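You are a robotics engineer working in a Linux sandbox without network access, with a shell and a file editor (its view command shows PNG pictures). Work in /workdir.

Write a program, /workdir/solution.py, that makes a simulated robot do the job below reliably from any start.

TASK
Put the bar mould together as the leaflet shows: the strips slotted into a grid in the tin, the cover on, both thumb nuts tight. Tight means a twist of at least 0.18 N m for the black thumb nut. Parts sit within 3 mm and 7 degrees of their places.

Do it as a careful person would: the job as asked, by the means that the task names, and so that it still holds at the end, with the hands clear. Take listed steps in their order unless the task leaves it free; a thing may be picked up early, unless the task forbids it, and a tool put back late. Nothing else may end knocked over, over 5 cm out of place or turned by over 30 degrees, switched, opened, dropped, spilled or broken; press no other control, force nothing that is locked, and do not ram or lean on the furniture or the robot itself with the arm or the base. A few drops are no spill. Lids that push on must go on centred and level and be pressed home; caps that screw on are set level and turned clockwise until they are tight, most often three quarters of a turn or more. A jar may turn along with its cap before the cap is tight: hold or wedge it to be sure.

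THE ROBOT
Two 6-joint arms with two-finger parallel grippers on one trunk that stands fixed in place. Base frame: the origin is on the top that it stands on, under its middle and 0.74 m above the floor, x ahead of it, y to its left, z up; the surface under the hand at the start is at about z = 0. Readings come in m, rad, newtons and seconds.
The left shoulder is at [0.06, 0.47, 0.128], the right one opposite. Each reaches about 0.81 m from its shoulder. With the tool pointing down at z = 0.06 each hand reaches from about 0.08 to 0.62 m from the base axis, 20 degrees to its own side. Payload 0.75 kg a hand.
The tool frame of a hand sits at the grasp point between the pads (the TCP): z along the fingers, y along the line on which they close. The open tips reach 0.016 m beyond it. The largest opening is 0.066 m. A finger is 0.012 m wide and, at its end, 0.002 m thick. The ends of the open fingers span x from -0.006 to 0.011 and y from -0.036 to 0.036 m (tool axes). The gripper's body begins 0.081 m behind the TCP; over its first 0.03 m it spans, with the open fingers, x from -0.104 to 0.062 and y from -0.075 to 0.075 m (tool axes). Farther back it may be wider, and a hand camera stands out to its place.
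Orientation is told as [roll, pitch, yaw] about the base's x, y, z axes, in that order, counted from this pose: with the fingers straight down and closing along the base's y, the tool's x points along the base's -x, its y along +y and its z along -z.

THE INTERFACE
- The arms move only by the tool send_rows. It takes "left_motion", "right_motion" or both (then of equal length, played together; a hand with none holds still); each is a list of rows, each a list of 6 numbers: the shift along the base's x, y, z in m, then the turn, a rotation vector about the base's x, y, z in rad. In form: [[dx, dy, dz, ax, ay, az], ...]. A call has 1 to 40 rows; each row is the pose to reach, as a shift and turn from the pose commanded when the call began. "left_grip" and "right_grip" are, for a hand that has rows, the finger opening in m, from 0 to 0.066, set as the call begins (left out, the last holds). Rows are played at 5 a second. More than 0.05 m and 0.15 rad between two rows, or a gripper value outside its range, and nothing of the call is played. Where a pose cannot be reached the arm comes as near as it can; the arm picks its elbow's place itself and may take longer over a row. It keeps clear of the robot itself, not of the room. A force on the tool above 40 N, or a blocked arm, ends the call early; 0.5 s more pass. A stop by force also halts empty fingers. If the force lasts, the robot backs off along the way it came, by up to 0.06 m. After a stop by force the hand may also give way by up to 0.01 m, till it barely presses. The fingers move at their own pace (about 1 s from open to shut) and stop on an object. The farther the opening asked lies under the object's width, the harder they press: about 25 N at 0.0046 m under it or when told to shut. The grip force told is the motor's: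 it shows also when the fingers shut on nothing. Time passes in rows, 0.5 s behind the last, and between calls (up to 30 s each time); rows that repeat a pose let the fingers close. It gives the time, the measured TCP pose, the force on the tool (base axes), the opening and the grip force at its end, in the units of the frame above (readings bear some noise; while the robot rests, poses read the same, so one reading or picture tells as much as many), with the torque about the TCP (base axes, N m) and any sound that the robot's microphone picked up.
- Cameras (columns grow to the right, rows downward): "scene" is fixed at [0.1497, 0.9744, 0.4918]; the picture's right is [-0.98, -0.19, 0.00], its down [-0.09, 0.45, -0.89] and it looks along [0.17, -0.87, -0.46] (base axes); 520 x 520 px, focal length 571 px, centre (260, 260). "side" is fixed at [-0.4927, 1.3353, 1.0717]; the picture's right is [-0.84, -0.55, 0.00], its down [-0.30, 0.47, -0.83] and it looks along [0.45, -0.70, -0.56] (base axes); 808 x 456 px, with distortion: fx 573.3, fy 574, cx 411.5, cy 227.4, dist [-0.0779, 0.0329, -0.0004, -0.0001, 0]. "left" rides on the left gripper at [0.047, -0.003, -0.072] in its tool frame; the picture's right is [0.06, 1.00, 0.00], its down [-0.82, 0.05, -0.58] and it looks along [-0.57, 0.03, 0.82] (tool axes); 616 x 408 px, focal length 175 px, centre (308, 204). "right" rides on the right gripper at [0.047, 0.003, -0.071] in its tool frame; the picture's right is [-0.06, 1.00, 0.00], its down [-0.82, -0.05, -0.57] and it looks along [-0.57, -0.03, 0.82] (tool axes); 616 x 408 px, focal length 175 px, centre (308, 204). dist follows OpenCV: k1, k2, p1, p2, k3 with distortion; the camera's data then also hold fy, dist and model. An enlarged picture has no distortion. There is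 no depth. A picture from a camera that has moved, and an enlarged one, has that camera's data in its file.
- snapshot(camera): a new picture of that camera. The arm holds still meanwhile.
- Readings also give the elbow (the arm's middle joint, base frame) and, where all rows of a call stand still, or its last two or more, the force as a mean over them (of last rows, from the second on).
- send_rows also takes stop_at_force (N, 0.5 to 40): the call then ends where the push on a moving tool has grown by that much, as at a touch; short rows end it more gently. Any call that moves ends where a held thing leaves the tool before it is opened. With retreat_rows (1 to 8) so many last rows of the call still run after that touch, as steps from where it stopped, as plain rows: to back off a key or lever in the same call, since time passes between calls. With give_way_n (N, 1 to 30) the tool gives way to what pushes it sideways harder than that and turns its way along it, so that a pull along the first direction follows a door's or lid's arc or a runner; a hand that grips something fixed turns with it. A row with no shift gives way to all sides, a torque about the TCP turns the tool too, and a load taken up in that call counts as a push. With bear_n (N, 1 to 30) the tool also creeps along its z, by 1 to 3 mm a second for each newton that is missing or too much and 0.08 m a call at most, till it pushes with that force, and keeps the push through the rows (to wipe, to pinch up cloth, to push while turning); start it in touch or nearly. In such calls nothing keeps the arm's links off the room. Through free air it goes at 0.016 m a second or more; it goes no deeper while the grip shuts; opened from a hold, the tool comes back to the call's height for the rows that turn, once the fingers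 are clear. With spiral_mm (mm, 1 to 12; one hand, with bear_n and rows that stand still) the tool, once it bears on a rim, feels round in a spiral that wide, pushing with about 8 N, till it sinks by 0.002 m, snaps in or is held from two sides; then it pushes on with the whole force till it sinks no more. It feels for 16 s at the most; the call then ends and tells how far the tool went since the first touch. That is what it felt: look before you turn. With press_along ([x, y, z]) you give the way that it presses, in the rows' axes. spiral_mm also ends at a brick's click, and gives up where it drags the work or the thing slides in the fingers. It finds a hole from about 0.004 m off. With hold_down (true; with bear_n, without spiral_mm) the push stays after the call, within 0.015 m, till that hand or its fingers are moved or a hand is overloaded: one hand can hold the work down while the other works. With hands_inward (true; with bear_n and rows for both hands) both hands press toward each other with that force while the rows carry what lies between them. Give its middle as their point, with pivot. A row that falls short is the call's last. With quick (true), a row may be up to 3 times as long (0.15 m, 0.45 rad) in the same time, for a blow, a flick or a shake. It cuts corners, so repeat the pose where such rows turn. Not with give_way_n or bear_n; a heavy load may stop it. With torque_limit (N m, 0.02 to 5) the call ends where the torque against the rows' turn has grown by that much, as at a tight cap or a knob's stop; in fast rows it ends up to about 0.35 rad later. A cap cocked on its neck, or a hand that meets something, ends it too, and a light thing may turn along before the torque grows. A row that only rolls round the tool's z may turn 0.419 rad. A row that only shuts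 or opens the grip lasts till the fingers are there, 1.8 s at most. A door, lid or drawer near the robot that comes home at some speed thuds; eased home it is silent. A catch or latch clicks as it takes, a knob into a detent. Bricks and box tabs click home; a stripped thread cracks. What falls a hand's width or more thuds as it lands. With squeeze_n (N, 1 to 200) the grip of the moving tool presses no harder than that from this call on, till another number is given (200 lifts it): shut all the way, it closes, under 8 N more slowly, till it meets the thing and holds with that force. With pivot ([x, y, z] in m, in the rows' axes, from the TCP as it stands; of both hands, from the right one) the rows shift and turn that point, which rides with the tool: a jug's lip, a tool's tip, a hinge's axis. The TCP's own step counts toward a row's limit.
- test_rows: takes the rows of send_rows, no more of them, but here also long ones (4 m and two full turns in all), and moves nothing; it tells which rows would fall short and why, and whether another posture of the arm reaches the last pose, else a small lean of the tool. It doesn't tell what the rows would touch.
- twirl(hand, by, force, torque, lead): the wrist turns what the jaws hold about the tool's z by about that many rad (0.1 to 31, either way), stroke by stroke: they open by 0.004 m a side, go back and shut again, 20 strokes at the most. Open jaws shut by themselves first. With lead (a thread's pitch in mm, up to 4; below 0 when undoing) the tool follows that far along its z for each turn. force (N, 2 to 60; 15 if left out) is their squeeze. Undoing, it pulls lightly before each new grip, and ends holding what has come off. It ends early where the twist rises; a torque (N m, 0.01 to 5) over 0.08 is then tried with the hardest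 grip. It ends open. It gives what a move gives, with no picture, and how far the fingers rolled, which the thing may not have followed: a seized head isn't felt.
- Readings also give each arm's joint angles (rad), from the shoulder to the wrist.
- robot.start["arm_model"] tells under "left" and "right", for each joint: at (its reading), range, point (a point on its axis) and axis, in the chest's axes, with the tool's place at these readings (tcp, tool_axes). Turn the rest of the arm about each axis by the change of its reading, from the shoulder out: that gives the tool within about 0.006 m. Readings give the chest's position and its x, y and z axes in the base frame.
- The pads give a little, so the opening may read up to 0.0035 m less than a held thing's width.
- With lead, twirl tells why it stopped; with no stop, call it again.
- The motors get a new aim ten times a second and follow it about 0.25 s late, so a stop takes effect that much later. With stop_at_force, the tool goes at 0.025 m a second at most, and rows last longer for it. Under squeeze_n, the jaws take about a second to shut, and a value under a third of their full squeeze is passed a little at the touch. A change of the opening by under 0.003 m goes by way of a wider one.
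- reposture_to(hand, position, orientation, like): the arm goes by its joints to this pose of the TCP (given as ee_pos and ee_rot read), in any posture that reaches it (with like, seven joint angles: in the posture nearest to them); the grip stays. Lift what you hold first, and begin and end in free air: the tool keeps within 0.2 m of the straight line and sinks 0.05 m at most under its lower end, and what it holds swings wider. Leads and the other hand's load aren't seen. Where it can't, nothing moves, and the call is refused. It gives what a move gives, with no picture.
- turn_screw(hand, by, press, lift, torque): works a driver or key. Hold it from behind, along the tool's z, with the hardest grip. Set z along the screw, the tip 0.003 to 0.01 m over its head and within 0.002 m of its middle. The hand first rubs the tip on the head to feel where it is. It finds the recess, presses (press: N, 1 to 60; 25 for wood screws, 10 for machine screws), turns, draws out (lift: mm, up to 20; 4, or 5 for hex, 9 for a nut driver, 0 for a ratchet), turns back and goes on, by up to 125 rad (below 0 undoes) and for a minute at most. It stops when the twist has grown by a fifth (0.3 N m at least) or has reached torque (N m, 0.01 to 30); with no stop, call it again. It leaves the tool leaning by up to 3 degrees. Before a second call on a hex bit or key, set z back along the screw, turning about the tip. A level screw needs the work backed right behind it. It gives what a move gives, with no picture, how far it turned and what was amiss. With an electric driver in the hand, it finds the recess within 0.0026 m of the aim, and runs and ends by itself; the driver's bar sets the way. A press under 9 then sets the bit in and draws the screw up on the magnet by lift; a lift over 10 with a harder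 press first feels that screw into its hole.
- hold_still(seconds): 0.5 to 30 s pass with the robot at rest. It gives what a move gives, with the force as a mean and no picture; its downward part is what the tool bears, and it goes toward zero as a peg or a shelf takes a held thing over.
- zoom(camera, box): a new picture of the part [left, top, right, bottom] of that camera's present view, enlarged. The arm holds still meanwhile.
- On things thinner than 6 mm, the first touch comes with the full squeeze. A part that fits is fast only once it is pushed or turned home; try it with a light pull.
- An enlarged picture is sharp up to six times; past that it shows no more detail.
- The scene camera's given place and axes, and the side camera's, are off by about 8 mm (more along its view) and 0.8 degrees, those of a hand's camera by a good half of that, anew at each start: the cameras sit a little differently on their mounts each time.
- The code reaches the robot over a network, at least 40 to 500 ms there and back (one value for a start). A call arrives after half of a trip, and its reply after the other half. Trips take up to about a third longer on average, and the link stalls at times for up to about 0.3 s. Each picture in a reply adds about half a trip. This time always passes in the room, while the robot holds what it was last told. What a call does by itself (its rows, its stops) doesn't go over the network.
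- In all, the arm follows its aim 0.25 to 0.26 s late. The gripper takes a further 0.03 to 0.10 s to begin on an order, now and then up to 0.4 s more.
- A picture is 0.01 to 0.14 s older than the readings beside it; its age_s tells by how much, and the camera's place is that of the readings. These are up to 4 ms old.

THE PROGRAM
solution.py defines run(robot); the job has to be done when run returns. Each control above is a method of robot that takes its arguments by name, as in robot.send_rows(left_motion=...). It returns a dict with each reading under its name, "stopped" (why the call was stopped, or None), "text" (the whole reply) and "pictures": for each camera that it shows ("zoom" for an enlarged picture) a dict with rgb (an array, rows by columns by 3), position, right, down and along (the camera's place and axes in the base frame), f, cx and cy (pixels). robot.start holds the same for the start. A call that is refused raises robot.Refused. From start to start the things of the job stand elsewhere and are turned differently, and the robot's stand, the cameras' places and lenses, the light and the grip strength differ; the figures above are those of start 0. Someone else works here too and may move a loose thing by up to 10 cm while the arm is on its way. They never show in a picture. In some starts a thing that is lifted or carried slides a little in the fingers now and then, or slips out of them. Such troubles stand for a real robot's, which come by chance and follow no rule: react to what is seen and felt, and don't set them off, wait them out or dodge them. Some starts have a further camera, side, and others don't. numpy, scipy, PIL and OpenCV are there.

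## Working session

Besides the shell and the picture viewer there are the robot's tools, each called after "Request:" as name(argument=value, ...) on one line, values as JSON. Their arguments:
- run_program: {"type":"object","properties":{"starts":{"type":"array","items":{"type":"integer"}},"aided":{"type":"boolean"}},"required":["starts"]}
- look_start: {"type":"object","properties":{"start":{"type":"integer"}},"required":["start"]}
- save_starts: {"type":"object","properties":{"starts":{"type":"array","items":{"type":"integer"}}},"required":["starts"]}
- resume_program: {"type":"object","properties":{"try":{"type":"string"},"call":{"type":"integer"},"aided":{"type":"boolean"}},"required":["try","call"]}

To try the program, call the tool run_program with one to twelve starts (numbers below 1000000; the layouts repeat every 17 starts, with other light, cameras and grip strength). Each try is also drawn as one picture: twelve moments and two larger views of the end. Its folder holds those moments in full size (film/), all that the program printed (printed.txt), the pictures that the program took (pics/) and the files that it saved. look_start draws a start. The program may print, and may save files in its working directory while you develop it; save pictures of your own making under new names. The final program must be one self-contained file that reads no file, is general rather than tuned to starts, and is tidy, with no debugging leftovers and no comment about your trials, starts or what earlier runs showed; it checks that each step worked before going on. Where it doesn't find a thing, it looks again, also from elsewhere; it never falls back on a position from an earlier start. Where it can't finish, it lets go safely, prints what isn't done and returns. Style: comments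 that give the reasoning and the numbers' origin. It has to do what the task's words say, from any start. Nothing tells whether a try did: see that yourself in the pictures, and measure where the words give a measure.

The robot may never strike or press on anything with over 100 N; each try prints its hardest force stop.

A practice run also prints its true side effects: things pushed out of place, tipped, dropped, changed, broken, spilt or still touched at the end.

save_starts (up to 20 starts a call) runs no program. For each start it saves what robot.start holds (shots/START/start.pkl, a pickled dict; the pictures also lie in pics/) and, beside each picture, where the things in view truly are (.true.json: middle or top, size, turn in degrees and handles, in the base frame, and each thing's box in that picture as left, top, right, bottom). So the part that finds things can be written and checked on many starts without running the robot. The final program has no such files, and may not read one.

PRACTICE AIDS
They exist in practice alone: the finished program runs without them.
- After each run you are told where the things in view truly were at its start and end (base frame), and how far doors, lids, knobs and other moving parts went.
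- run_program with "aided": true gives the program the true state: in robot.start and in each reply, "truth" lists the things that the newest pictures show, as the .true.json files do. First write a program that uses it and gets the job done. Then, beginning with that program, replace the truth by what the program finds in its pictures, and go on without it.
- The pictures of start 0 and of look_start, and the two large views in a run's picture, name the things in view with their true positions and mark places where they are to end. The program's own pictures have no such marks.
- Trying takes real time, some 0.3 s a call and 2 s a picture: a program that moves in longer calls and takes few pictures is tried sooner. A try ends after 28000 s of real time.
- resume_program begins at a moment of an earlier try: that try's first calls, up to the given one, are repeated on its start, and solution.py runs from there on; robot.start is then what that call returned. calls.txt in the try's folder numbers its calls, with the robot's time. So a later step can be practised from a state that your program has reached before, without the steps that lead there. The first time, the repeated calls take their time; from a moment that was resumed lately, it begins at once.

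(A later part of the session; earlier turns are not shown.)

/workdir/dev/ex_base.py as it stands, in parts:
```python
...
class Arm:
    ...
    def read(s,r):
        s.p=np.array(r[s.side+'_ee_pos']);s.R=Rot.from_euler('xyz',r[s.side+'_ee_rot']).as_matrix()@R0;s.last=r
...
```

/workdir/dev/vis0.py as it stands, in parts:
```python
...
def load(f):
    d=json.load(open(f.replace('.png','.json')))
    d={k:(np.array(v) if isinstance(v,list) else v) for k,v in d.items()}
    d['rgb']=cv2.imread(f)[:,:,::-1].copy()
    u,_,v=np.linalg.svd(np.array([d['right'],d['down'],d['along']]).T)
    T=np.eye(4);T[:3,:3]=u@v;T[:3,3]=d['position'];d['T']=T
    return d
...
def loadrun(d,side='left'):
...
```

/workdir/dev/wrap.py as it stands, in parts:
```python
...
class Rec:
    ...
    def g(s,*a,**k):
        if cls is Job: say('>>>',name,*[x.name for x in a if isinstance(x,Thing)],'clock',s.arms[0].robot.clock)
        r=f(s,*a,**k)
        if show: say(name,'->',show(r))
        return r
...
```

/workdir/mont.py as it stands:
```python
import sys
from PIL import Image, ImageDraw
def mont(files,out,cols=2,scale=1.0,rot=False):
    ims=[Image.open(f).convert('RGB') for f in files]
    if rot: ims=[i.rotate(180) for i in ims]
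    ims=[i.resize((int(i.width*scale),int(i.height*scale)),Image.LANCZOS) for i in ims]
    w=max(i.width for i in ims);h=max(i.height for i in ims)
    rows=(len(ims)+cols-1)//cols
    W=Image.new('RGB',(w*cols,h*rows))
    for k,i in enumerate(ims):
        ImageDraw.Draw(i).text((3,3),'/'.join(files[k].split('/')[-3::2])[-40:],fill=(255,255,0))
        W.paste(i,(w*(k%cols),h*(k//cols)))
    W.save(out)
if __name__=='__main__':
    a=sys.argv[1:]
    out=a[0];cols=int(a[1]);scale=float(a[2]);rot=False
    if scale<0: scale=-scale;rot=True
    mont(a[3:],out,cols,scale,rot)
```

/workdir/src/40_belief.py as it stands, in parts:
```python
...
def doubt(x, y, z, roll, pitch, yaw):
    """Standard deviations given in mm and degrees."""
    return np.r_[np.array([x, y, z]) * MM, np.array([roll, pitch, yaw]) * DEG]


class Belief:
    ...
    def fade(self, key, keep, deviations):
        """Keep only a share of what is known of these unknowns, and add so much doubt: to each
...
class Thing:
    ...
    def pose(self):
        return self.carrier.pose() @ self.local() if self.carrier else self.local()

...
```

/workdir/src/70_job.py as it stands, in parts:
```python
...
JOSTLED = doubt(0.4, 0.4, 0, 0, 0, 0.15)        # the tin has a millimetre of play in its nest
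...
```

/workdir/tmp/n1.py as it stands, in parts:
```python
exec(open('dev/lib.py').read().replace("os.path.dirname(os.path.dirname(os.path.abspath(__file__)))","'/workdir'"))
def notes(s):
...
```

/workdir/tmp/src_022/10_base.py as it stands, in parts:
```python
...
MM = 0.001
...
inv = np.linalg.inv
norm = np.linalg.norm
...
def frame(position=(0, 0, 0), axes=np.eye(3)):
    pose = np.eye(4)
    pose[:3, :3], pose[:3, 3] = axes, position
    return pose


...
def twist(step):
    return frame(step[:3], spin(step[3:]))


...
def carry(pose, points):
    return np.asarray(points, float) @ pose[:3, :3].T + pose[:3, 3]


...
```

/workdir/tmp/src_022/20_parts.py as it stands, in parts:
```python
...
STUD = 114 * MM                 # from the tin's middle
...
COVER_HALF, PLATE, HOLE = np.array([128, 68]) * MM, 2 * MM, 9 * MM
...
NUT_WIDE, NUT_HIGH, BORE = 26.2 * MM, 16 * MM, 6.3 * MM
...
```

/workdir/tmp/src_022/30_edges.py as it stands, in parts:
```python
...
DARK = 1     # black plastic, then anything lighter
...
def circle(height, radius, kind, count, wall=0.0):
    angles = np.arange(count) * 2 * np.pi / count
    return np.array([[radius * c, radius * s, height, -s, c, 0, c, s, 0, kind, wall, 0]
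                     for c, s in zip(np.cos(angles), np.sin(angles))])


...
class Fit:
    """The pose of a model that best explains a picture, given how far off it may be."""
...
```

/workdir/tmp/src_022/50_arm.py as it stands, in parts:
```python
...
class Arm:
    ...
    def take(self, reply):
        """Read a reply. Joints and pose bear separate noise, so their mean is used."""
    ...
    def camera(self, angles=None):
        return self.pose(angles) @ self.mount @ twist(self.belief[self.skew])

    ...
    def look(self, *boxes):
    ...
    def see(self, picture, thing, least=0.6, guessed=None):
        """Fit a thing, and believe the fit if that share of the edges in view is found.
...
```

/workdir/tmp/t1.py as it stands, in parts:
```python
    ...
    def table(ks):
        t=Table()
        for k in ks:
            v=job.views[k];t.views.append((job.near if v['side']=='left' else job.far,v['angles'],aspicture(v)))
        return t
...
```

Request:
run_program(starts=[204,207,208,209], aided=true)

```text
start 204: the program ran to its end; ended at 788 s after 511 calls; force stops 0; side effects: none; picture: runs/023_start204/film.png
truly, at the start (base frame, m): long slotted strip middle [0.241, 0.45, 0.019], turned -90.0 degrees; long slotted strip middle [0.277, 0.45, 0.019], turned -90.0 degrees; long slotted strip middle [0.313, 0.45, 0.019], turned -90.0 degrees; short slotted strip middle [0.349, 0.45, 0.019], turned -90.0 degrees; short slotted strip middle [0.385, 0.45, 0.019], turned -90.0 degrees; short slotted strip middle [0.421, 0.45, 0.019], turned -90.0 degrees; short slotted strip middle [0.457, 0.45, 0.019], turned -90.0 degrees; short slotted strip middle [0.493, 0.45, 0.019], turned -90.0 degrees; bar mould cover middle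 [0.232, -0.113, 0.016], turned 164.0 degrees; black thumb nut middle [0.21, 0.03, 0.008], turned 109.0 degrees; black thumb nut middle [0.487, 0.105, 0.008], turned 39.0 degrees; silver stripper bar middle [0.452, -0.545, 0.016], turned -90.0 degrees; thin guide pillar middle [0.437, -0.32, 0.054], turned -90.0 degrees; dark punch middle [0.367, -0.32, 0.032], turned -90.0 degrees; blue punch plate middle [0.512, -0.545, 0.017], turned -90.0 degrees; round die middle [0.247, -0.47, 0.014], turned -90.0 degrees
truly, at the end (base frame, m): long slotted strip middle [0.335, 0.186, 0.025], turned -90.0 degrees; long slotted strip middle [0.367, 0.186, 0.025], turned -90.0 degrees; long slotted strip middle [0.399, 0.185, 0.025], turned -90.0 degrees; short slotted strip middle [0.366, 0.122, 0.025], turned 0.0 degrees; short slotted strip middle [0.366, 0.153, 0.025], turned 0.0 degrees; short slotted strip middle [0.366, 0.185, 0.025], turned 0.0 degrees; short slotted strip middle [0.367, 0.217, 0.025], turned 0.0 degrees; short slotted strip middle [0.366, 0.249, 0.025], turned 0.0 degrees; bar mould cover middle [0.365, 0.187, 0.058], turned 90.0 degrees; black thumb nut middle [0.367, 0.3, 0.052], turned 126.0 degrees; black thumb nut middle [0.366, 0.072, 0.058], turned 36.0 degrees; dark punch middle [0.367, -0.32, 0.032], turned -90.0 degrees; round die middle [0.247, -0.415, 0.014], turned -90.0 degrees; round die middle [0.247, -0.47, 0.014], turned -90.0 degrees; brass stop pin middle [0.302, -0.32, 0.019], turned -90.0 degrees; thin guide pillar middle [0.437, -0.32, 0.054], turned -90.0 degrees
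strip 1 is in its place
strip 2 is in its place
strip 3 is in its place
strip 4 is in its place
strip 5 is in its place
strip 6 is in its place
strip 7 is in its place
strip 8 is in its place
the cover is not where it was
the cover is in its place
thumb nut 1 is in its place
thumb nut 2 is in its place
thumb nut 1 is tight
the left arm does not reach [0.37 0.07 0.12]
the left arm does not reach [0.37 0.07 0.12]
the left arm does not reach [0.37 0.07 0.12]
the left arm does not reach [0.37 0.07 0.12]
the left arm does not reach [0.37 0.07 0.12]
Stopped: five attempts failed. Not done: thumb nut 2 tight
calls 512 real 586

start 207: the program ran to its end; ended at 1273 s after 735 calls; force stops 0; side effects: none; picture: runs/023_start207/film.png
truly, at the start (base frame, m): long slotted strip middle [0.241, 0.4, 0.019], turned -90.0 degrees; long slotted strip middle [0.277, 0.4, 0.019], turned -90.0 degrees; long slotted strip middle [0.313, 0.4, 0.019], turned -90.0 degrees; short slotted strip middle [0.349, 0.4, 0.019], turned -90.0 degrees; short slotted strip middle [0.385, 0.4, 0.019], turned -90.0 degrees; short slotted strip middle [0.421, 0.4, 0.019], turned -90.0 degrees; short slotted strip middle [0.457, 0.4, 0.019], turned -90.0 degrees; short slotted strip middle [0.493, 0.4, 0.019], turned -90.0 degrees; bar mould cover middle [0.243, -0.135, 0.016], turned -14.0 degrees; black thumb nut middle [0.194, 0.134, 0.008], turned 177.0 degrees; black thumb nut middle [0.457, -0.128, 0.008], turned 77.0 degrees; thin guide pillar middle [0.437, -0.37, 0.054], turned -90.0 degrees; dark punch middle [0.367, -0.37, 0.032], turned -90.0 degrees; thick guide pillar middle [0.437, -0.31, 0.054], turned -90.0 degrees; brass stop pin middle [0.302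, -0.37, 0.019], turned -90.0 degrees; dark punch middle [0.367, -0.31, 0.032], turned -90.0 degrees
truly, at the end (base frame, m): long slotted strip middle [0.335, 0.135, 0.025], turned -90.0 degrees; long slotted strip middle [0.367, 0.135, 0.025], turned -90.0 degrees; long slotted strip middle [0.399, 0.135, 0.025], turned -90.0 degrees; short slotted strip middle [0.366, 0.07, 0.025], turned 0.0 degrees; short slotted strip middle [0.367, 0.102, 0.025], turned 0.0 degrees; short slotted strip middle [0.367, 0.134, 0.025], turned 0.0 degrees; short slotted strip middle [0.367, 0.166, 0.025], turned 0.0 degrees; short slotted strip middle [0.367, 0.199, 0.025], turned 0.0 degrees; bar mould cover middle [0.367, 0.134, 0.058], turned 89.0 degrees; black thumb nut middle [0.368, 0.249, 0.052], turned -171.0 degrees; black thumb nut middle [0.366, 0.021, 0.052], turned 138.0 degrees; dark punch middle [0.367, -0.37, 0.032], turned -90.0 degrees; brass stop pin middle [0.302, -0.37, 0.019], turned -90.0 degrees; round die middle [0.247, -0.465, 0.014], turned -90.0 degrees; round die middle [0.247, -0.52, 0.014], turned -90.0 degrees; dark punch middle [0.367, -0.31, 0.032], turned -90.0 degrees
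strip 1 is in its place
strip 2 is in its place
strip 3 is in its place
strip 4 is in its place
strip 5 is in its place
strip 6 is in its place
strip 7 is in its place
strip 8 is in its place
the cover is in its place
thumb nut 1 is in its place
thumb nut 2 was not found
thumb nut 2 is in its place
thumb nut 1 is tight
thumb nut 2 is tight
calls 736 real 949

start 208: the program ran to its end; ended at 777 s after 506 calls; force stops 0; side effects: none; picture: runs/023_start208/film.png
truly, at the start (base frame, m): long slotted strip middle [0.241, 0.4, 0.019], turned -90.0 degrees; long slotted strip middle [0.277, 0.4, 0.019], turned -90.0 degrees; long slotted strip middle [0.313, 0.4, 0.019], turned -90.0 degrees; short slotted strip middle [0.349, 0.4, 0.019], turned -90.0 degrees; short slotted strip middle [0.385, 0.4, 0.019], turned -90.0 degrees; short slotted strip middle [0.421, 0.4, 0.019], turned -90.0 degrees; short slotted strip middle [0.457, 0.4, 0.019], turned -90.0 degrees; short slotted strip middle [0.493, 0.4, 0.019], turned -90.0 degrees; bar mould cover middle [0.363, -0.156, 0.016], turned 3.0 degrees; black thumb nut middle [0.489, 0.234, 0.008], turned 169.0 degrees; black thumb nut middle [0.422, -0.024, 0.008], turned -166.0 degrees; thin guide pillar middle [0.437, -0.37, 0.054], turned -90.0 degrees; dark punch middle [0.367, -0.37, 0.032], turned -90.0 degrees; thick guide pillar middle [0.437, -0.31, 0.054], turned -90.0 degrees; brass stop pin middle [0.302, -0.37, 0.019], turned -90.0 degrees; dark punch middle [0.367, -0.31, 0.032], turned -90.0 degrees
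truly, at the end (base frame, m): long slotted strip middle [0.334, 0.136, 0.025], turned -90.0 degrees; long slotted strip middle [0.366, 0.136, 0.025], turned -90.0 degrees; long slotted strip middle [0.398, 0.136, 0.025], turned -90.0 degrees; short slotted strip middle [0.366, 0.071, 0.025], turned 0.0 degrees; short slotted strip middle [0.366, 0.103, 0.025], turned 0.0 degrees; short slotted strip middle [0.367, 0.135, 0.025], turned 0.0 degrees; short slotted strip middle [0.367, 0.168, 0.025], turned 0.0 degrees; short slotted strip middle [0.366, 0.2, 0.025], turned 0.0 degrees; bar mould cover middle [0.366, 0.135, 0.058], turned 89.0 degrees; black thumb nut middle [0.367, 0.25, 0.052], turned -90.0 degrees; black thumb nut middle [0.366, 0.022, 0.058], turned -94.0 degrees; dark punch middle [0.367, -0.37, 0.032], turned -90.0 degrees; brass stop pin middle [0.302, -0.37, 0.019], turned -90.0 degrees; round die middle [0.247, -0.465, 0.014], turned -90.0 degrees; dark punch middle [0.367, -0.31, 0.032], turned -90.0 degrees; thin guide pillar middle [0.437, -0.37, 0.054], turned -90.0 degrees
strip 1 is in its place
strip 2 is in its place
strip 3 is in its place
strip 4 is in its place
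strip 5 is in its place
strip 6 is in its place
strip 7 is in its place
strip 8 is in its place
the cover is in its place
thumb nut 1 is in its place
thumb nut 2 is in its place
thumb nut 1 is tight
the left arm does not reach [0.36 0.03 0.12]
the left arm does not reach [0.36 0.03 0.12]
the left arm does not reach [0.36 0.03 0.12]
the left arm does not reach [0.36 0.03 0.12]
the left arm does not reach [0.36 0.03 0.12]
Stopped: five attempts failed. Not done: thumb nut 2 tight
calls 507 real 562

start 209: the program ran to its end; ended at 672 s after 375 calls; force stops 0; side effects: none; picture: runs/023_start209/film.png
truly, at the start (base frame, m): long slotted strip middle [0.241, 0.4, 0.019], turned -90.0 degrees; long slotted strip middle [0.277, 0.4, 0.019], turned -90.0 degrees; long slotted strip middle [0.313, 0.4, 0.019], turned -90.0 degrees; short slotted strip middle [0.349, 0.4, 0.019], turned -90.0 degrees; short slotted strip middle [0.385, 0.4, 0.019], turned -90.0 degrees; short slotted strip middle [0.421, 0.4, 0.019], turned -90.0 degrees; short slotted strip middle [0.457, 0.4, 0.019], turned -90.0 degrees; short slotted strip middle [0.493, 0.4, 0.019], turned -90.0 degrees; bar mould cover middle [0.201, -0.153, 0.016], turned 157.0 degrees; black thumb nut middle [0.14, 0.346, 0.008], turned -3.0 degrees; black thumb nut middle [0.228, 0.026, 0.008], turned -42.0 degrees; thin guide pillar middle [0.437, -0.37, 0.054], turned -90.0 degrees; dark punch middle [0.367, -0.37, 0.032], turned -90.0 degrees; thick guide pillar middle [0.437, -0.31, 0.054], turned -90.0 degrees; brass stop pin middle [0.302, -0.37, 0.019], turned -90.0 degrees; dark punch middle [0.367, -0.31, 0.032], turned -90.0 degrees
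truly, at the end (base frame, m): long slotted strip middle [0.336, 0.134, 0.025], turned -90.0 degrees; long slotted strip middle [0.367, 0.134, 0.025], turned -90.0 degrees; long slotted strip middle [0.4, 0.134, 0.025], turned -90.0 degrees; short slotted strip middle [0.368, 0.07, 0.025], turned 0.0 degrees; short slotted strip middle [0.368, 0.101, 0.025], turned 0.0 degrees; short slotted strip middle [0.367, 0.133, 0.025], turned 0.0 degrees; short slotted strip middle [0.367, 0.165, 0.025], turned 0.0 degrees; short slotted strip middle [0.367, 0.198, 0.025], turned 1.0 degrees; bar mould cover middle [0.367, 0.135, 0.058], turned 90.0 degrees; black thumb nut middle [0.14, 0.346, 0.008], turned -3.0 degrees; black thumb nut middle [0.367, 0.248, 0.058], turned 17.0 degrees; dark punch middle [0.367, -0.37, 0.032], turned -90.0 degrees; brass stop pin middle [0.302, -0.37, 0.019], turned -90.0 degrees; dark punch middle [0.367, -0.31, 0.032], turned -90.0 degrees; thin guide pillar middle [0.437, -0.37, 0.054], turned -90.0 degrees; round die middle [0.247, -0.465, 0.014], turned -90.0 degrees
stopped in row 1 (left hand): the held thing left the tool; the commanded pose is now the measured one
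strip 1 is in its place
strip 2 is in its place
strip 3 is in its place
strip 4 is in its place
strip 5 is in its place
strip 6 is in its place
strip 7 is in its place
strip 8 is in its place
the cover is in its place
thumb nut 1 does not sit in its place
Stopped: thumb nut 1 does not sit in its place. Not done: thumb nut 1 in its place, thumb nut 2 in its place, thumb nut 1 tight, thumb nut 2 tight
calls 376 real 444
```

```bash
cd /workdir; awk '/CHECKPOINT tighten_thumb_nut_1/{p=1} /CHECKPOINT tighten_thumb_nut_2/{p=0} p' runs/023_start207/trace.txt | grep -v 'grip l 0.042' | grep -v 'roll (2.8' | sed -E 's/tw \[[^]]*\] //; s/ yaw.*//; s/ +/ /g' | cut -c1-170
```

```text
#599 CHECKPOINT tighten_thumb_nut_1
#599 >>> tighten thumb nut 1 clock 972.6
#600 go l [368.63 25.43 129.92] off [ 0.19 -0.09 2. -2.42 -2.03 0.19] F [-4.3, 6.7, -5.1] w 0.042
#601 go l [371.01 252.96 119.03] off [-0.34 -0.58 4.38 -3.5 -3.48 -0.65] F [10.1, -7.2, 0.8] w 0.042
#603 see l the cover OK 118/133 st [-0.3 -1.3 0.7 4.6 2.1 -1.6] TRUE-B [-4.9 -3.7 0.1]
#603 see l thumb nut 1 OK 50/52 st [ 0.4 -0.4 0.1 0.9 0.9 -0. ] TRUE-B [-4.3 -4.1 0.7]
#604 go l [370.34 253.12 69.77] off [ 1.92 -2.61 4.53 -3.18 -5.67 -0.76] F [1.2, -1.4, 4.5] w 0.042
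#605 see l thumb nut 1 OK 38/52 st [ 0.4 -0.2 -0.4 -8.1 5.1 -0. ] TRUE-B [-4.1 -4.5 1.2]
#606 go l [370.12 253.41 69.31] off [-0.19 -0.55 -1.4 -1.38 -3.4 -0.45] F [2.4, -2.3, 2.8] w 0.042
#607 grip l 0 w 0.0251 13.9
#608 roll (-2.8, 0.3, 0.0008912676813146139) {'torque_limit': 0.22} False q6 -2.80 w 0.025 T [-0.05, 0.12, 0.01] moved [-0.39 -0.43 -0.89]
#611 see l thumb nut 1 OK 40/52 st [ 0.4 -0.2 -1.1 -15.8 4.1 0. ] TRUE-B [-3.9 -4.5 1.9]
#612 go l [370.04 253.43 68.59] off [-0.2 -0.61 0.17 3.64 -1.78 4.24] F [1.1, -1.0, -6.1] w 0.0423
#613 grip l 0 w 0.025 13.2
#614 roll (-2.8, 0.3, 0.0008912676813146139) {'torque_limit': 0.22} False q6 -2.79 w 0.0253 T [-0.03, 0.18, 0.03] moved [ 1.98 -0.86 1.77]
#617 see l thumb nut 1 OK 38/52 st [ 0.7 -0.9 -2.3 -21.6 2. 0. ] TRUE-B [-2.9 -4.4 2.1]
#618 go l [371.06 253.28 67.4 ] off [-0.39 -1.25 0.41 2.3 -4.18 5.37] F [0.7, 0.4, 2.5] w 0.0421
#619 grip l 0 w 0.0256 13.8
#620 roll (-2.8, 0.3, 0.0008912676813146139) {'torque_limit': 0.22} False q6 -2.80 w 0.0256 T [-0.18, -0.2, 0.03] moved [-1.1 0.07 -1.12]
#623 see l thumb nut 1 OK 42/52 st [ 0.4 -0.5 -2.9 -25. 1.5 0. ] TRUE-B [-4.3 -4.4 1.7]
#624 go l [370.45 253.25 66.85] off [-1.3 -0.77 -1.52 5.54 2.9 2.7 ] F [0.5, -0.1, -6.3] w 0.0418
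#625 go l [370.45 253.25 66.85] off [-1.08 -1.34 0.69 1.51 -0.11 -0.95] F [-0.1, -1.5, -4.4] w 0.0418
#626 grip l 0 w 0.026 13.2
#627 roll (-2.8, 0.3, 0.0008912676813146139) {'torque_limit': 0.22} False q6 -2.78 w 0.0257 T [-0.09, 0.28, 0.07] moved [0.87 0.08 1.08]
#630 see l thumb nut 1 OK 42/52 st [ 0.5 -0.5 -3.9 -25.3 2.8 0. ] TRUE-B [-3.3 -4.4 1.7]
#631 go l [370.53 253.32 65.76] off [-2.63 0.17 -0.43 5.4 6.05 2.41] F [2.2, -0.9, 3.0] w 0.0415
#632 go l [370.53 253.32 65.76] off [-1.81 0.6 -1.6 5.44 6.18 -1.59] F [-4.3, 2.9, 1.4] w 0.0415
#633 go l [370.53 253.32 65.76] off [ 0.25 0.4 -0.41 1.4 2.75 -2.79] F [-5.3, 3.1, -2.6] w 0.0415
#634 grip l 0 w 0.0261 13.9
#635 roll (-2.8, 0.3, 0.0008912676813146139) {'torque_limit': 0.22} False q6 -2.80 w 0.026 T [-0.07, 0.11, 0.05] moved [ 1.23 0.2 -0.61]
#638 see l thumb nut 1 OK 38/52 st [ 1. -0.8 -4.9 -28.8 6. -0. ] TRUE-B [-2.9 -4.7 1.7]
#639 grip l 0 w 0.0258 28.9
#640 roll (np.float64(0.46746266929660507), 0.06) {'torque_limit': 0.3} False q6 0.48 w 0.0258 T [-0.11, 0.27, -0.02] moved [ 2.09 -0.77 -0.47]
#643 see l thumb nut 1 OK 35/52 st [ 1.1 -1.3 -5.5 -32.7 8. -0. ] TRUE-B [-3.3 -4.7 2.3]
#644 go l [371.53 253.48 64.22] off [-3.15 3.61 -1.26 4.73 6.55 5.71] F [-6.9, 5.7, -0.7] w 0.0415
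#645 go l [371.53 253.48 64.22] off [-0.25 0.52 0.06 2.52 3.56 1.66] F [-7.7, 5.6, -0.1] w 0.0415
#646 grip l 0 w 0.0254 29.1
#647 roll (np.float64(0.44750227131391407), 0.06) {'torque_limit': 0.3} False q6 0.46 w 0.0254 T [-0.17, -0.18, 0.07] moved [ 0.87 -1.05 -0.52]
#650 see l thumb nut 1 OK 41/52 st [ 0.8 -1.1 -5.9 -35.2 10.1 -0. ] TRUE-B [-4. -4.5 1.7]
#651 go l [371.18 253.29 63.84] off [-1.12 -0.08 -0.85 0.26 3.2 2.66] F [8.1, -6.8, -2.5] w 0.0423
#652 grip l 0 w 0.0251 29.5
#653 roll (np.float64(0.44860583274672816), 0.06) {'torque_limit': 0.3} False q6 0.47 w 0.0251 T [0.27, 0.06, 0.08] moved [ 2.01 -0.8 1.15]
#656 see l thumb nut 1 OK 38/52 st [ 0.8 -0.5 -6. -37.2 11.7 -0. ] TRUE-B [-4.5 -4.8 1.8]
#657 go l [370.71 253.54 63.7 ] off [-0.81 1.24 -0.23 2.2 -1.71 5.27] F [-7.3, 5.1, -1.3] w 0.0417
#658 grip l 0 w 0.0257 28.8
#659 roll (np.float64(0.4549589234706928), 0.06) {'torque_limit': 0.3} False q6 0.46 w 0.0257 T [0.0, 0.12, 0.03] moved [ 2.56 -1.37 -0.57]
#662 see l thumb nut 1 OK 39/52 st [ 0.6 -0.3 -6.1 -39.3 17. -0. ] TRUE-B [-4.2 -4.8 1.9]
#663 go l [370.43 253.49 63.65] off [ 0.31 0.61 -1.01 -1.81 -2.8 7.74] F [7.2, -4.8, -2.9] w 0.0419
#664 grip l 0 w 0.0257 29.1
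#665 STOPPED send_rows stopped in row 25 (left hand): the torque grew by the amount asked; the commanded pose is now the measured one
#665 roll (np.float64(0.459173338379284), 0.06) {'torque_limit': 0.3} True q6 1.41 w 0.025 T [0.18, 0.38, -0.09] moved [2.57 1.87 0.49]
#668 see l thumb nut 1 OK 38/52 st [ 0.7 -0. -6.3 -42.3 15.5 -0. ] TRUE-B [-4. -4. 1.1]
#669 go l [370.22 253.76 63.37] off [-0.19 2.42 -0.24 0.7 4.18 14.44] F [-4.4, 2.8, -0.2] w 0.0415
#670 go l [370.22 253.76 63.37] off [ 0.05 1.47 -0.24 -1.27 0.88 1.87] F [-1.8, 1.7, 1.5] w 0.0415
#671 grip l 0 w 0.0255 29.0
#672 STOPPED send_rows stopped in row 11 (left hand): the torque grew by the amount asked; the commanded pose is now the measured one
#672 roll (np.float64(1.6466770620541915), 0.03) {'torque_limit': 0.3} True q6 2.58 w 0.025 T [0.1, 0.13, -0.06] moved [ 0.73 -0.45 -0.04]
#674 go l [370.35 254.06 92.97] off [-2.38 2.27 -0.72 3.74 4.77 10. ] F [0.3, -0.6, -5.5] w 0.0419
```

```bash
cd /workdir; awk '/CHECKPOINT thumb_nut_1/{p=1} p' runs/023_start209/trace.txt | grep -E 'nut|TROUBLE' | sed -E 's/ +/ /g' | cut -c1-170; grep -B6 -A22 STOPPED runs/023_start209/trace.txt | sed -E 's/ +/ /g' | cut -c1-150
```

```text
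#343 CHECKPOINT thumb_nut_1
#343 >>> find thumb nut 1 clock 615.6
#345 see l thumb nut 1 OK 47/52 tw [-0.8 0.8 0.5 0. 0.2 -0. ] st [-0.7 0.7 0.1 0. 0. 0. ] TRUE-B [-1.3 1.3 -0.1] yaw -42.0 tilt 0/0.0
#345 >>> plan thumb nut 1 clock 619.9
#347 >>> pick thumb nut 1 clock 619.9
#350 see l thumb nut 1 OK 42/52 tw [-0.1 0. -0.3 0.1 -0.3 0. ] st [-0.8 0.7 0. 0.1 -0. -0. ] TRUE-B [-1.2 1.3 -0. ] yaw -42.0 tilt 0/0.0
#352 see l thumb nut 1 OK 45/52 tw [ 0.2 -0.4 -0.5 0.2 -0.6 -0.1] st [-0.7 0.4 -0.1 0.1 -0.1 -0. ] TRUE-B [-1.3 1.6 0.1] yaw -42.0 tilt 0/0.0
#354 see l thumb nut 1 OK 38/52 tw [ 0.1 0.2 -0.5 0. -1. -0.1] st [-0.7 0.7 -0.2 0.1 -0.3 -0.1] TRUE-B [-1.3 1.3 0.2] yaw -42.0 tilt 0/0.0
#358 see l thumb nut 1 OK 36/42 HELD tw [ 0.4 -0.4 -1. -0. 2.4 -0. ] st [ 0.3 -0.3 -0.9 2.2 3. 0. ] TRUE-B [-1.4 1.7 1.7] yaw -42.3 tilt 1/1.2
#358 >>> lower thumb nut 1 clock 640.3
#361 see l thumb nut 1 OK 33/42 HELD tw [ 0.1 -0.1 -0.6 10.7 7.6 0. ] st [ 0.3 -0.3 -1.4 13.2 10.2 0. ] TRUE-B [-4.9 2.9 1.6] yaw -42.6 tilt 1/0.1
#369 see l thumb nut 1 OK 36/42 HELD tw [ 0. -0.1 -0.2 3.8 -1.4 0. ] st [ 0.3 -0.4 -1.5 17.3 10. 0. ] TRUE-B [-4.5 2.9 2.3] yaw -42.6 tilt 1/0.2
#370 >>> let_go thumb nut 1 the tin clock 662.4
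#374 see l thumb nut 1 OK 50/52 tw [ 0.7 -1.7 -2.7 1.9 -8.6 -0.7] st [ 0.5 -1.3 -2.3 1.3 -5.6 -0. ] TRUE-B [-4.4 3.1 3.1] yaw -42.7 tilt 0/0.5
#374 TROUBLE thumb nut 1 does not sit in its place
#18 go l [246.93 390.9 64.5 ] off [0.23 0.2 0.08 2.63 4.05 0.33] F [0.9, -1.1, 3.4] w 0.0198
#19 see l strip 1 OK 43/45 cr 8/10 tw [-0. 0.3 -0.6 2.1 -3.8 0.6] st [ 0.1 0.4 0.3 0. -2.1 0.8] TRUE-B [-5.8 0.2 -0.1] yaw -0.1 tilt 0/0.1
#20 go l [246.86 390.82 36.44] off [-0.71 0.26 -0.92 1.37 2.02 0.7 ] F [1.9, -0.7, 3.7] w 0.0198
#21 see l strip 1 OK 34/34 cr 8/8 tw [-0.2 -0.1 -0.1 0.9 -3.1 0.1] st [-0. 0.4 0.3 0. -2.7 0.8] TRUE-B [-5.8 0.4 -0.2] yaw -0.1 tilt 0/0.2
#22 grip l 0 w 0.0019 22.1
#23 go l [246.27 390.94 62.72] off [-0.68 0.23 -0.49 -2.31 -1.66 0.02] F [0.1, 0.3, -5.8] w 0.0
#24 STOPPED send_rows stopped in row 1 (left hand): the held thing left the tool; the commanded pose is now the measured one
#24 TROUBLE stopped in row 1 (left hand): the held thing left the tool; the commanded pose is now the measured one
#24 >>> recover clock 51.1
#25 go l [247.03 389.86 125. ] off [-4.2 3.47 -5.96 14.76 14.36 0.6 ] F [0.4, 1.1, -6.5] w 0.0
#25 >>> let_go strip 1 the rack clock 53.9
#26 grip l 0.012 w 0.0119 0.1
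#27 go l [242.88 393.33 149.14] off [ 0.08 -0.01 0.08 -1.69 -2.8 -1.05] F [0.0, -0.3, -5.5] w 0.0119
#27 >>> plan strip 1 clock 57.5
#28 can -> True
#29 can -> True
#29 plan -> ((array([-8.9, 0. , 2.3]), 0), np.float64(0.35), (array([ 0., 32., -1.]), 0))
#29 >>> pick strip 1 clock 57.5
#30 go l [246.87 390.64 121.43] off [-0. -1.06 -0.1 6.71 3.92 3.26] F [1.4, -1.1, 4.5] w 0.0199
#31 see l strip 1 OK 53/56 cr 9/12 tw [-0.7 0.5 -0.2 0.1 5.9 -3.5] st [-0.6 0.4 -0.2 -0. 5.2 -3.3] TRUE-B [-5.3 -0.1 0. ] yaw 0.0 tilt 0/0.1
#32 go l [246.35 390.17 64.29] off [ 1.14 -0.3 -1.49 2.45 3.22 3.03] F [0.4, -1.5, 4.9] w 0.0199
#33 see l strip 1 OK 42/45 cr 7/10 tw [ 0.1 -0.1 0.2 0.1 -4.2 -0.2] st [-0.5 0.2 -0.1 -0. 2. -3.5] TRUE-B [-5.5 -0.1 -0.1] yaw 0.1 tilt 0/0.1
#34 go l [246.54 390.19 36.36] off [-0.03 0.93 -2.13 0.59 3.92 -0.27] F [1.4, -2.1, 4.1] w 0.0199
#35 see l strip 1 OK 33/33 cr 8/8 tw [-0.2 -0.3 0.1 0.1 -3.9 1.3] st [-0.6 0.1 -0.1 -0. -0.7 -2.5] TRUE-B [-5.8 0. -0.1] yaw 0.0 tilt 0/0.2
#36 grip l 0 w 0.0018 21.8
#37 go l [245.95 391.52 61.6 ] off [-1.5 0.66 -1.55 2.12 4.11 0.95] F [-0.8, 0.9, -6.9] w 0.0018
#38 go l [244.45 392.19 125. ] off [ 0.16 -0.41 -0.38 -0.83 -1.75 -2.47] F [-0.7, -1.0, -6.4] w 0.0018
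#39 see l the tin NO 0/0 tw [0. 0. 0. 0. 0. 0.] st [-8.9 -7.8 0.2 -1.5 -0.2 54. ] 
#39 held strip 1 TRUE-B [-5.5 0.7 0.8] yaw 0.2 tilt 1/0.6
```

```bash
cd /workdir; cat > tmp/crop.py <<'E'
import sys,cv2,numpy as np
# crop.py out cols scale x0 y0 x1 y1 files
out,cols,sc=sys.argv[1],int(sys.argv[2]),float(sys.argv[3]);x0,y0,x1,y1=map(int,sys.argv[4:8])
ims=[cv2.resize(cv2.imread(f)[y0:y1,x0:x1],None,fx=sc,fy=sc,interpolation=cv2.INTER_CUBIC) for f in sys.argv[8:]]
ims=[(255*(i/255.)**.6).astype(np.uint8) for i in ims]
while len(ims)%cols: ims.append(ims[0]*0)
cv2.imwrite(out,np.vstack([np.hstack(ims[i:i+cols]) for i in range(0,len(ims),cols)]))
E
python3 tmp/crop.py tmp/a.png 4 2.4 228 110 388 310 runs/023_start209/ov{0352,0354,0358,0374}.jpg runs/023_start207/ov{0603,0605,0643,0668}.jpg
```

```text
(no output)
```

View /workdir/tmp/a.png

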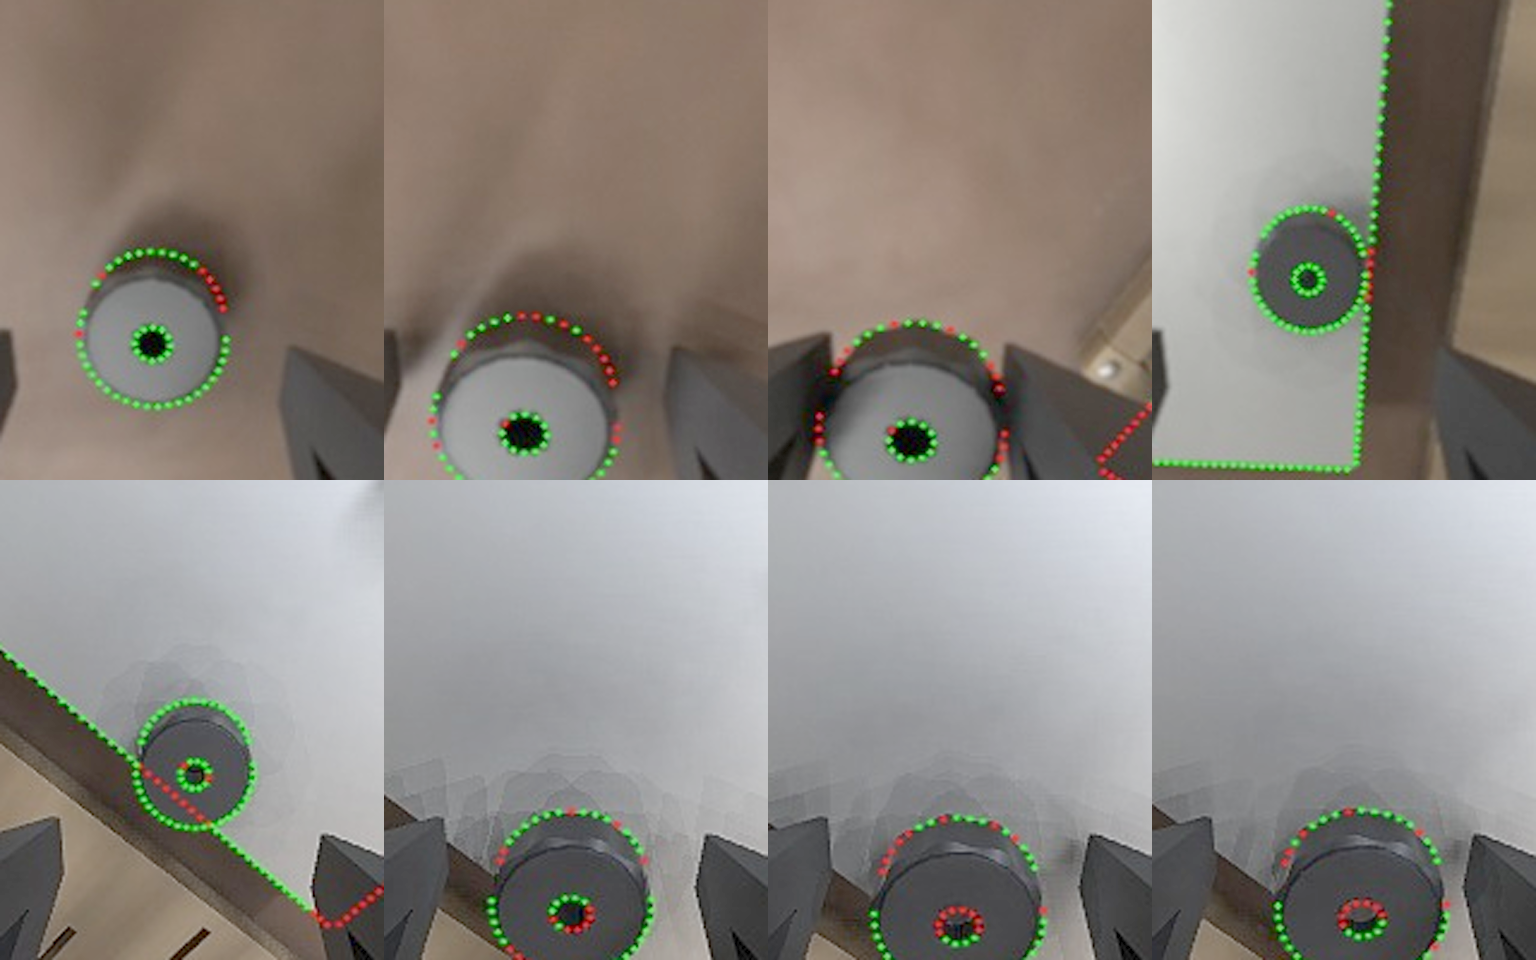

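```bash
cd /workdir; cat >> dev/lib.py <<'E'
def restore(path,robot=None):
    class U(pickle.Unpickler):
        def persistent_load(s,i): return robot if i=='robot' else globals()[i]
    job,call=U(open(path,'rb')).load()
    for a,q,p in job.table.views: p.rgb=cv2.imdecode(p.rgb,1).astype(np.float32);p.hidden=cv2.imdecode(p.hidden,0)
    job.call=call;return job
E
cat > tmp/lib.py <<'E'
exec(open('/workdir/dev/lib.py').read().replace("os.path.dirname(os.path.dirname(os.path.abspath(__file__)))","'/workdir'"))
E
cat > tmp/n3.py <<'E'
exec(open('tmp/lib.py').read())
data=[]
for s in (204,207,208):
    d='runs/023_start%d'%s;L=loadrun(d);R=Replay(L);job=restore(d+'/ck_tighten_thumb_nut_1.pkl',R);A=job.near
    for i in range(job.call+1,len(L)):
        n,kw,r=L[i]
        if 'left_width' in r: A.take(r)
        if n=='zoom':
            R.queue=[r];p=A.look();job.belief.fade(job.tin,1,JOSTLED);ok=A.see(p,job.cover,least=.4)
            T=[t for t in r['truth'] if 'thumb' in t['name']];t=min(T,key=lambda t:norm(t['centre'][:2]-A.pose()[:2,3]))
            sg=min((1,-1),key=lambda g:norm(carry(job.tin.pose(),[g*STUD,0,0])-A.pose()[:3,3]))
            P=job.tin.pose()@frame([sg*STUD,0,PLATE+t['centre'][2]-.052])
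            data.append((p,inv(A.camera())@P,t['centre'][2]))
print(len(data))
pickle.dump([(dict(rgb=p.rgb.astype(np.uint8),hidden=p.hidden,f=p.f,centre=p.centre),T,z) for p,T,z in data],open('tmp/nutdata.pkl','wb'))
E
python3 tmp/n3.py; cat > tmp/n4.py <<'E'
exec(open('tmp/lib.py').read())
D=[(aspicture(v),T,z) for v,T,z in pickle.load(open('tmp/nutdata.pkl','rb'))]
def test(r,top,wall,bore):
    E=circle(top*MM,r*MM,DARK,40,wall=wall*MM)
    if bore: E=np.vstack([E,circle(NUT_HIGH,BORE/2,DARK,12)])
    o=[];g=[]
    for p,T,z in D:
        f=Fit(p,E,T,np.diag(doubt(1.5,1.5,2,.1,.1,.1)**2));eye=inv(T)[:3,3];u=eye[:2]/norm(eye[:2])
        o.append([f.twist[:2]@u,f.twist[2]]);g.append(f.good[:40].mean())
    o=np.array(o)*1000;print(r,top,wall,bore,'toward cam,z',o.mean(0).round(2),o.std(0).round(2),'good %.2f'%np.mean(g))
for a in [(13.1,15,10,1),(13.1,15,10,0),(12.9,15,10,0),(12.9,15,9,0),(13.0,15,9,0),(13.1,15,9,0),(13.1,14,8,0),(13.1,15,8,0),(13.0,14.5,9,0),(13.0,14.5,9,1)]: test(*a)
E
python3 tmp/n4.py
```

```text
45
13.1 15 10 1 toward cam,z [-0.56 -1.  ] [0.58 0.64] good 0.84
13.1 15 10 0 toward cam,z [-0.5  -1.04] [0.6  0.62] good 0.83
12.9 15 10 0 toward cam,z [ 0.05 -0.06] [0.57 0.62] good 0.84
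12.9 15 9 0 toward cam,z [0.58 0.54] [0.53 0.61] good 0.82
13.0 15 9 0 toward cam,z [0.3  0.04] [0.52 0.59] good 0.82
13.1 15 9 0 toward cam,z [ 0.01 -0.47] [0.52 0.59] good 0.82
13.1 14 8 0 toward cam,z [0.5  1.06] [0.53 0.58] good 0.77
13.1 15 8 0 toward cam,z [0.55 0.15] [0.53 0.58] good 0.77
13.0 14.5 9 0 toward cam,z [0.26 0.49] [0.52 0.59] good 0.82
13.0 14.5 9 1 toward cam,z [0.23 0.52] [0.55 0.59] good 0.81
```

```bash
cd /workdir; awk '/CHECKPOINT thumb_nut_2/{p=1} /CHECKPOINT tighten/{p=0} p' runs/023_start207/trace.txt | grep -v -E ' go |the cover OK' | sed -E 's/ +/ /g; s/array//; s/tw \[[^]]*\] //; s/ yaw.*//' | cut -c1-130 | head -90 | awk '{printf "%s%s",$0,(/match/?" ; ":"\n")}'
```

```text
#456 CHECKPOINT thumb_nut_2
#456 >>> find thumb nut 2 clock 684.9
#456 match -> (([ 466., -122., 0.]), 0) ; #459 match -> None ; #459 match -> (([198., 138., 0.]), 0) ; #462 match -> None ; #462 match -> None ; #465 see r the cover NO 15/19 st [-0.3 -1.4 0.8 4.3 1.8 -1.2] TRUE-B [-5. -4.2 -0.1]
#465 match -> None ; #468 match -> None ; #470 match -> None ; #473 see r the cover NO 0/0 st [-0.3 -1.3 0.8 4.8 1.3 -1.1] TRUE-B [-5. -4.1 -0.1]
#473 match -> None ; #475 match -> (([158., -6., 0.]), 0) ; #477 match -> None ; #477 match -> None ; #479 see l the cover NO 40/61 st [-0.3 -1.3 0.8 4.8 1.7 -1.2] TRUE-B [-5. -4. -0.1]
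#479 match -> None ; #481 match -> None ; #483 match -> (([158., -2., 0.]), 0) ; #485 match -> None ; #485 match -> None ; #488 see r the cover NO 6/6 st [-0.3 -1.3 0.7 4.8 2.1 -1.4] TRUE-B [-5.1 -4. 0. ]
#488 match -> None ; #490 see r the cover NO 21/29 st [-0.3 -1.3 0.7 4.8 2.1 -1.4] TRUE-B [-5.1 -4. 0. ]
#490 match -> None ; #493 match -> (([374., 272., 0.]), 0) ; #495 see l the cover NO 121/185 st [-0.3 -1.3 0.7 4.6 1.9 -1.3] TRUE-B [-5.1 -3.9 0. ]
#495 match -> None ; #495 match -> None ; #497 match -> None ; #500 see r the cover NO 0/0 st [-0.3 -1.3 0.7 4.9 1.7 -1.3] TRUE-B [-5.1 -3.9 0. ]
#500 match -> None ; #502 match -> (([158., -4., 0.]), 0) ; #504 match -> None ; #504 match -> None ; #506 see l the cover NO 41/61 st [-0.3 -1.3 0.7 4.9 2. -1.3] TRUE-B [-5.1 -3.9 0. ]
#506 match -> None ; #508 match -> None ; #510 match -> (([158., -2., 0.]), 0) ; #512 match -> None ; #512 match -> None ; #515 see r the cover NO 3/3 st [-0.3 -1.3 0.7 4.8 2.3 -1.4] TRUE-B [-5.2 -3.9 0.1]
#515 TROUBLE thumb nut 2 was not found
#515 >>> recover clock 821.1
#515 >>> find thumb nut 2 clock 821.1
#515 match -> None ; #517 see r the cover NO 23/31 st [-0.3 -1.3 0.7 4.8 2.3 -1.4] TRUE-B [-5.2 -3.9 0.1]
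#517 match -> None ; #520 match -> (([376., 272., 0.]), 0) ; #522 see l the cover NO 117/181 st [-0.3 -1.3 0.7 4.7 2.1 -1.4] TRUE-B [-5.2 -3.8 0.1]
#522 match -> None ; #522 match -> None ; #524 match -> None ; #527 see r the cover NO 0/0 st [-0.3 -1.3 0.7 4.9 1.9 -1.4] TRUE-B [-5.2 -3.8 0.1]
#527 match -> None ; #529 match -> (([160., -6., 0.]), 0) ; #531 match -> None ; #531 match -> None ; #533 see l the cover NO 40/62 st [-0.3 -1.3 0.7 4.9 2.1 -1.4] TRUE-B [-5.2 -3.8 0.1]
#533 match -> None ; #535 match -> None ; #537 match -> (([158., -2., 0.]), 0) ; #539 match -> None ; #539 match -> None ; #542 see r the cover NO 3/4 st [-0.3 -1.3 0.7 4.9 2.3 -1.4] TRUE-B [-5.3 -3.8 0.1]
#542 match -> None ; #544 see r the cover NO 28/34 st [-0.3 -1.3 0.7 4.9 2.3 -1.4] TRUE-B [-5.3 -3.8 0.1]
#544 match -> None ; #547 match -> (([376., 270., 0.]), 0) ; #549 see l the cover NO 115/184 st [-0.3 -1.3 0.7 4.8 2.2 -1.4] TRUE-B [-5.3 -3.8 0.1]
#549 match -> None ; #549 match -> None ; #551 match -> None ; #554 see r the cover NO 0/0 st [-0.3 -1.3 0.7 4.9 2.1 -1.4] TRUE-B [-5.2 -3.8 0.1]
#554 match -> None ; #556 match -> None ; #558 see l the cover NO 39/62 st [-0.3 -1.3 0.7 4.9 2.1 -1.4] TRUE-B [-5.2 -3.8 0.1]
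#558 match -> None ; #560 match -> None ; #562 match -> (([158., -4., 0.]), 0) ; #564 match -> (([160., -4., 0.]), 0) ; #564 see l thumb nut 2 OK 49/52 st [ 0.1 2.4 0. 0. -0. 0. ] TRUE-B [-5.1 -2.4 -0. ]
#564 >>> plan thumb nut 2 clock 923.3
#565 can -> True
#566 can -> True
#566 plan -> ((([ 0. , 0. , 20.5]), 105), np.float64(0.0), (array([-114., 0., 8.]), 0))
#566 >>> pick thumb nut 2 clock 923.3
#569 see l thumb nut 2 OK 46/52 st [ 0.1 2.3 0. 0.1 -0. -0. ] TRUE-B [-5.1 -2.3 -0. ]
#571 see l thumb nut 2 OK 46/52 st [ 0.1 2. -0.1 0.1 -0. -0. ] TRUE-B [-5.1 -2. 0.1]
```

```bash
cd /workdir; python3 mont.py tmp/a.png 2 1.2 runs/023_start207/ov{0477,0479,0495,0564}.jpg; ls runs/023_start207/ov047*
```

```text
runs/023_start207/ov0470.jpg
runs/023_start207/ov0473.jpg
runs/023_start207/ov0475.jpg
runs/023_start207/ov0477.jpg
runs/023_start207/ov0479.jpg
```

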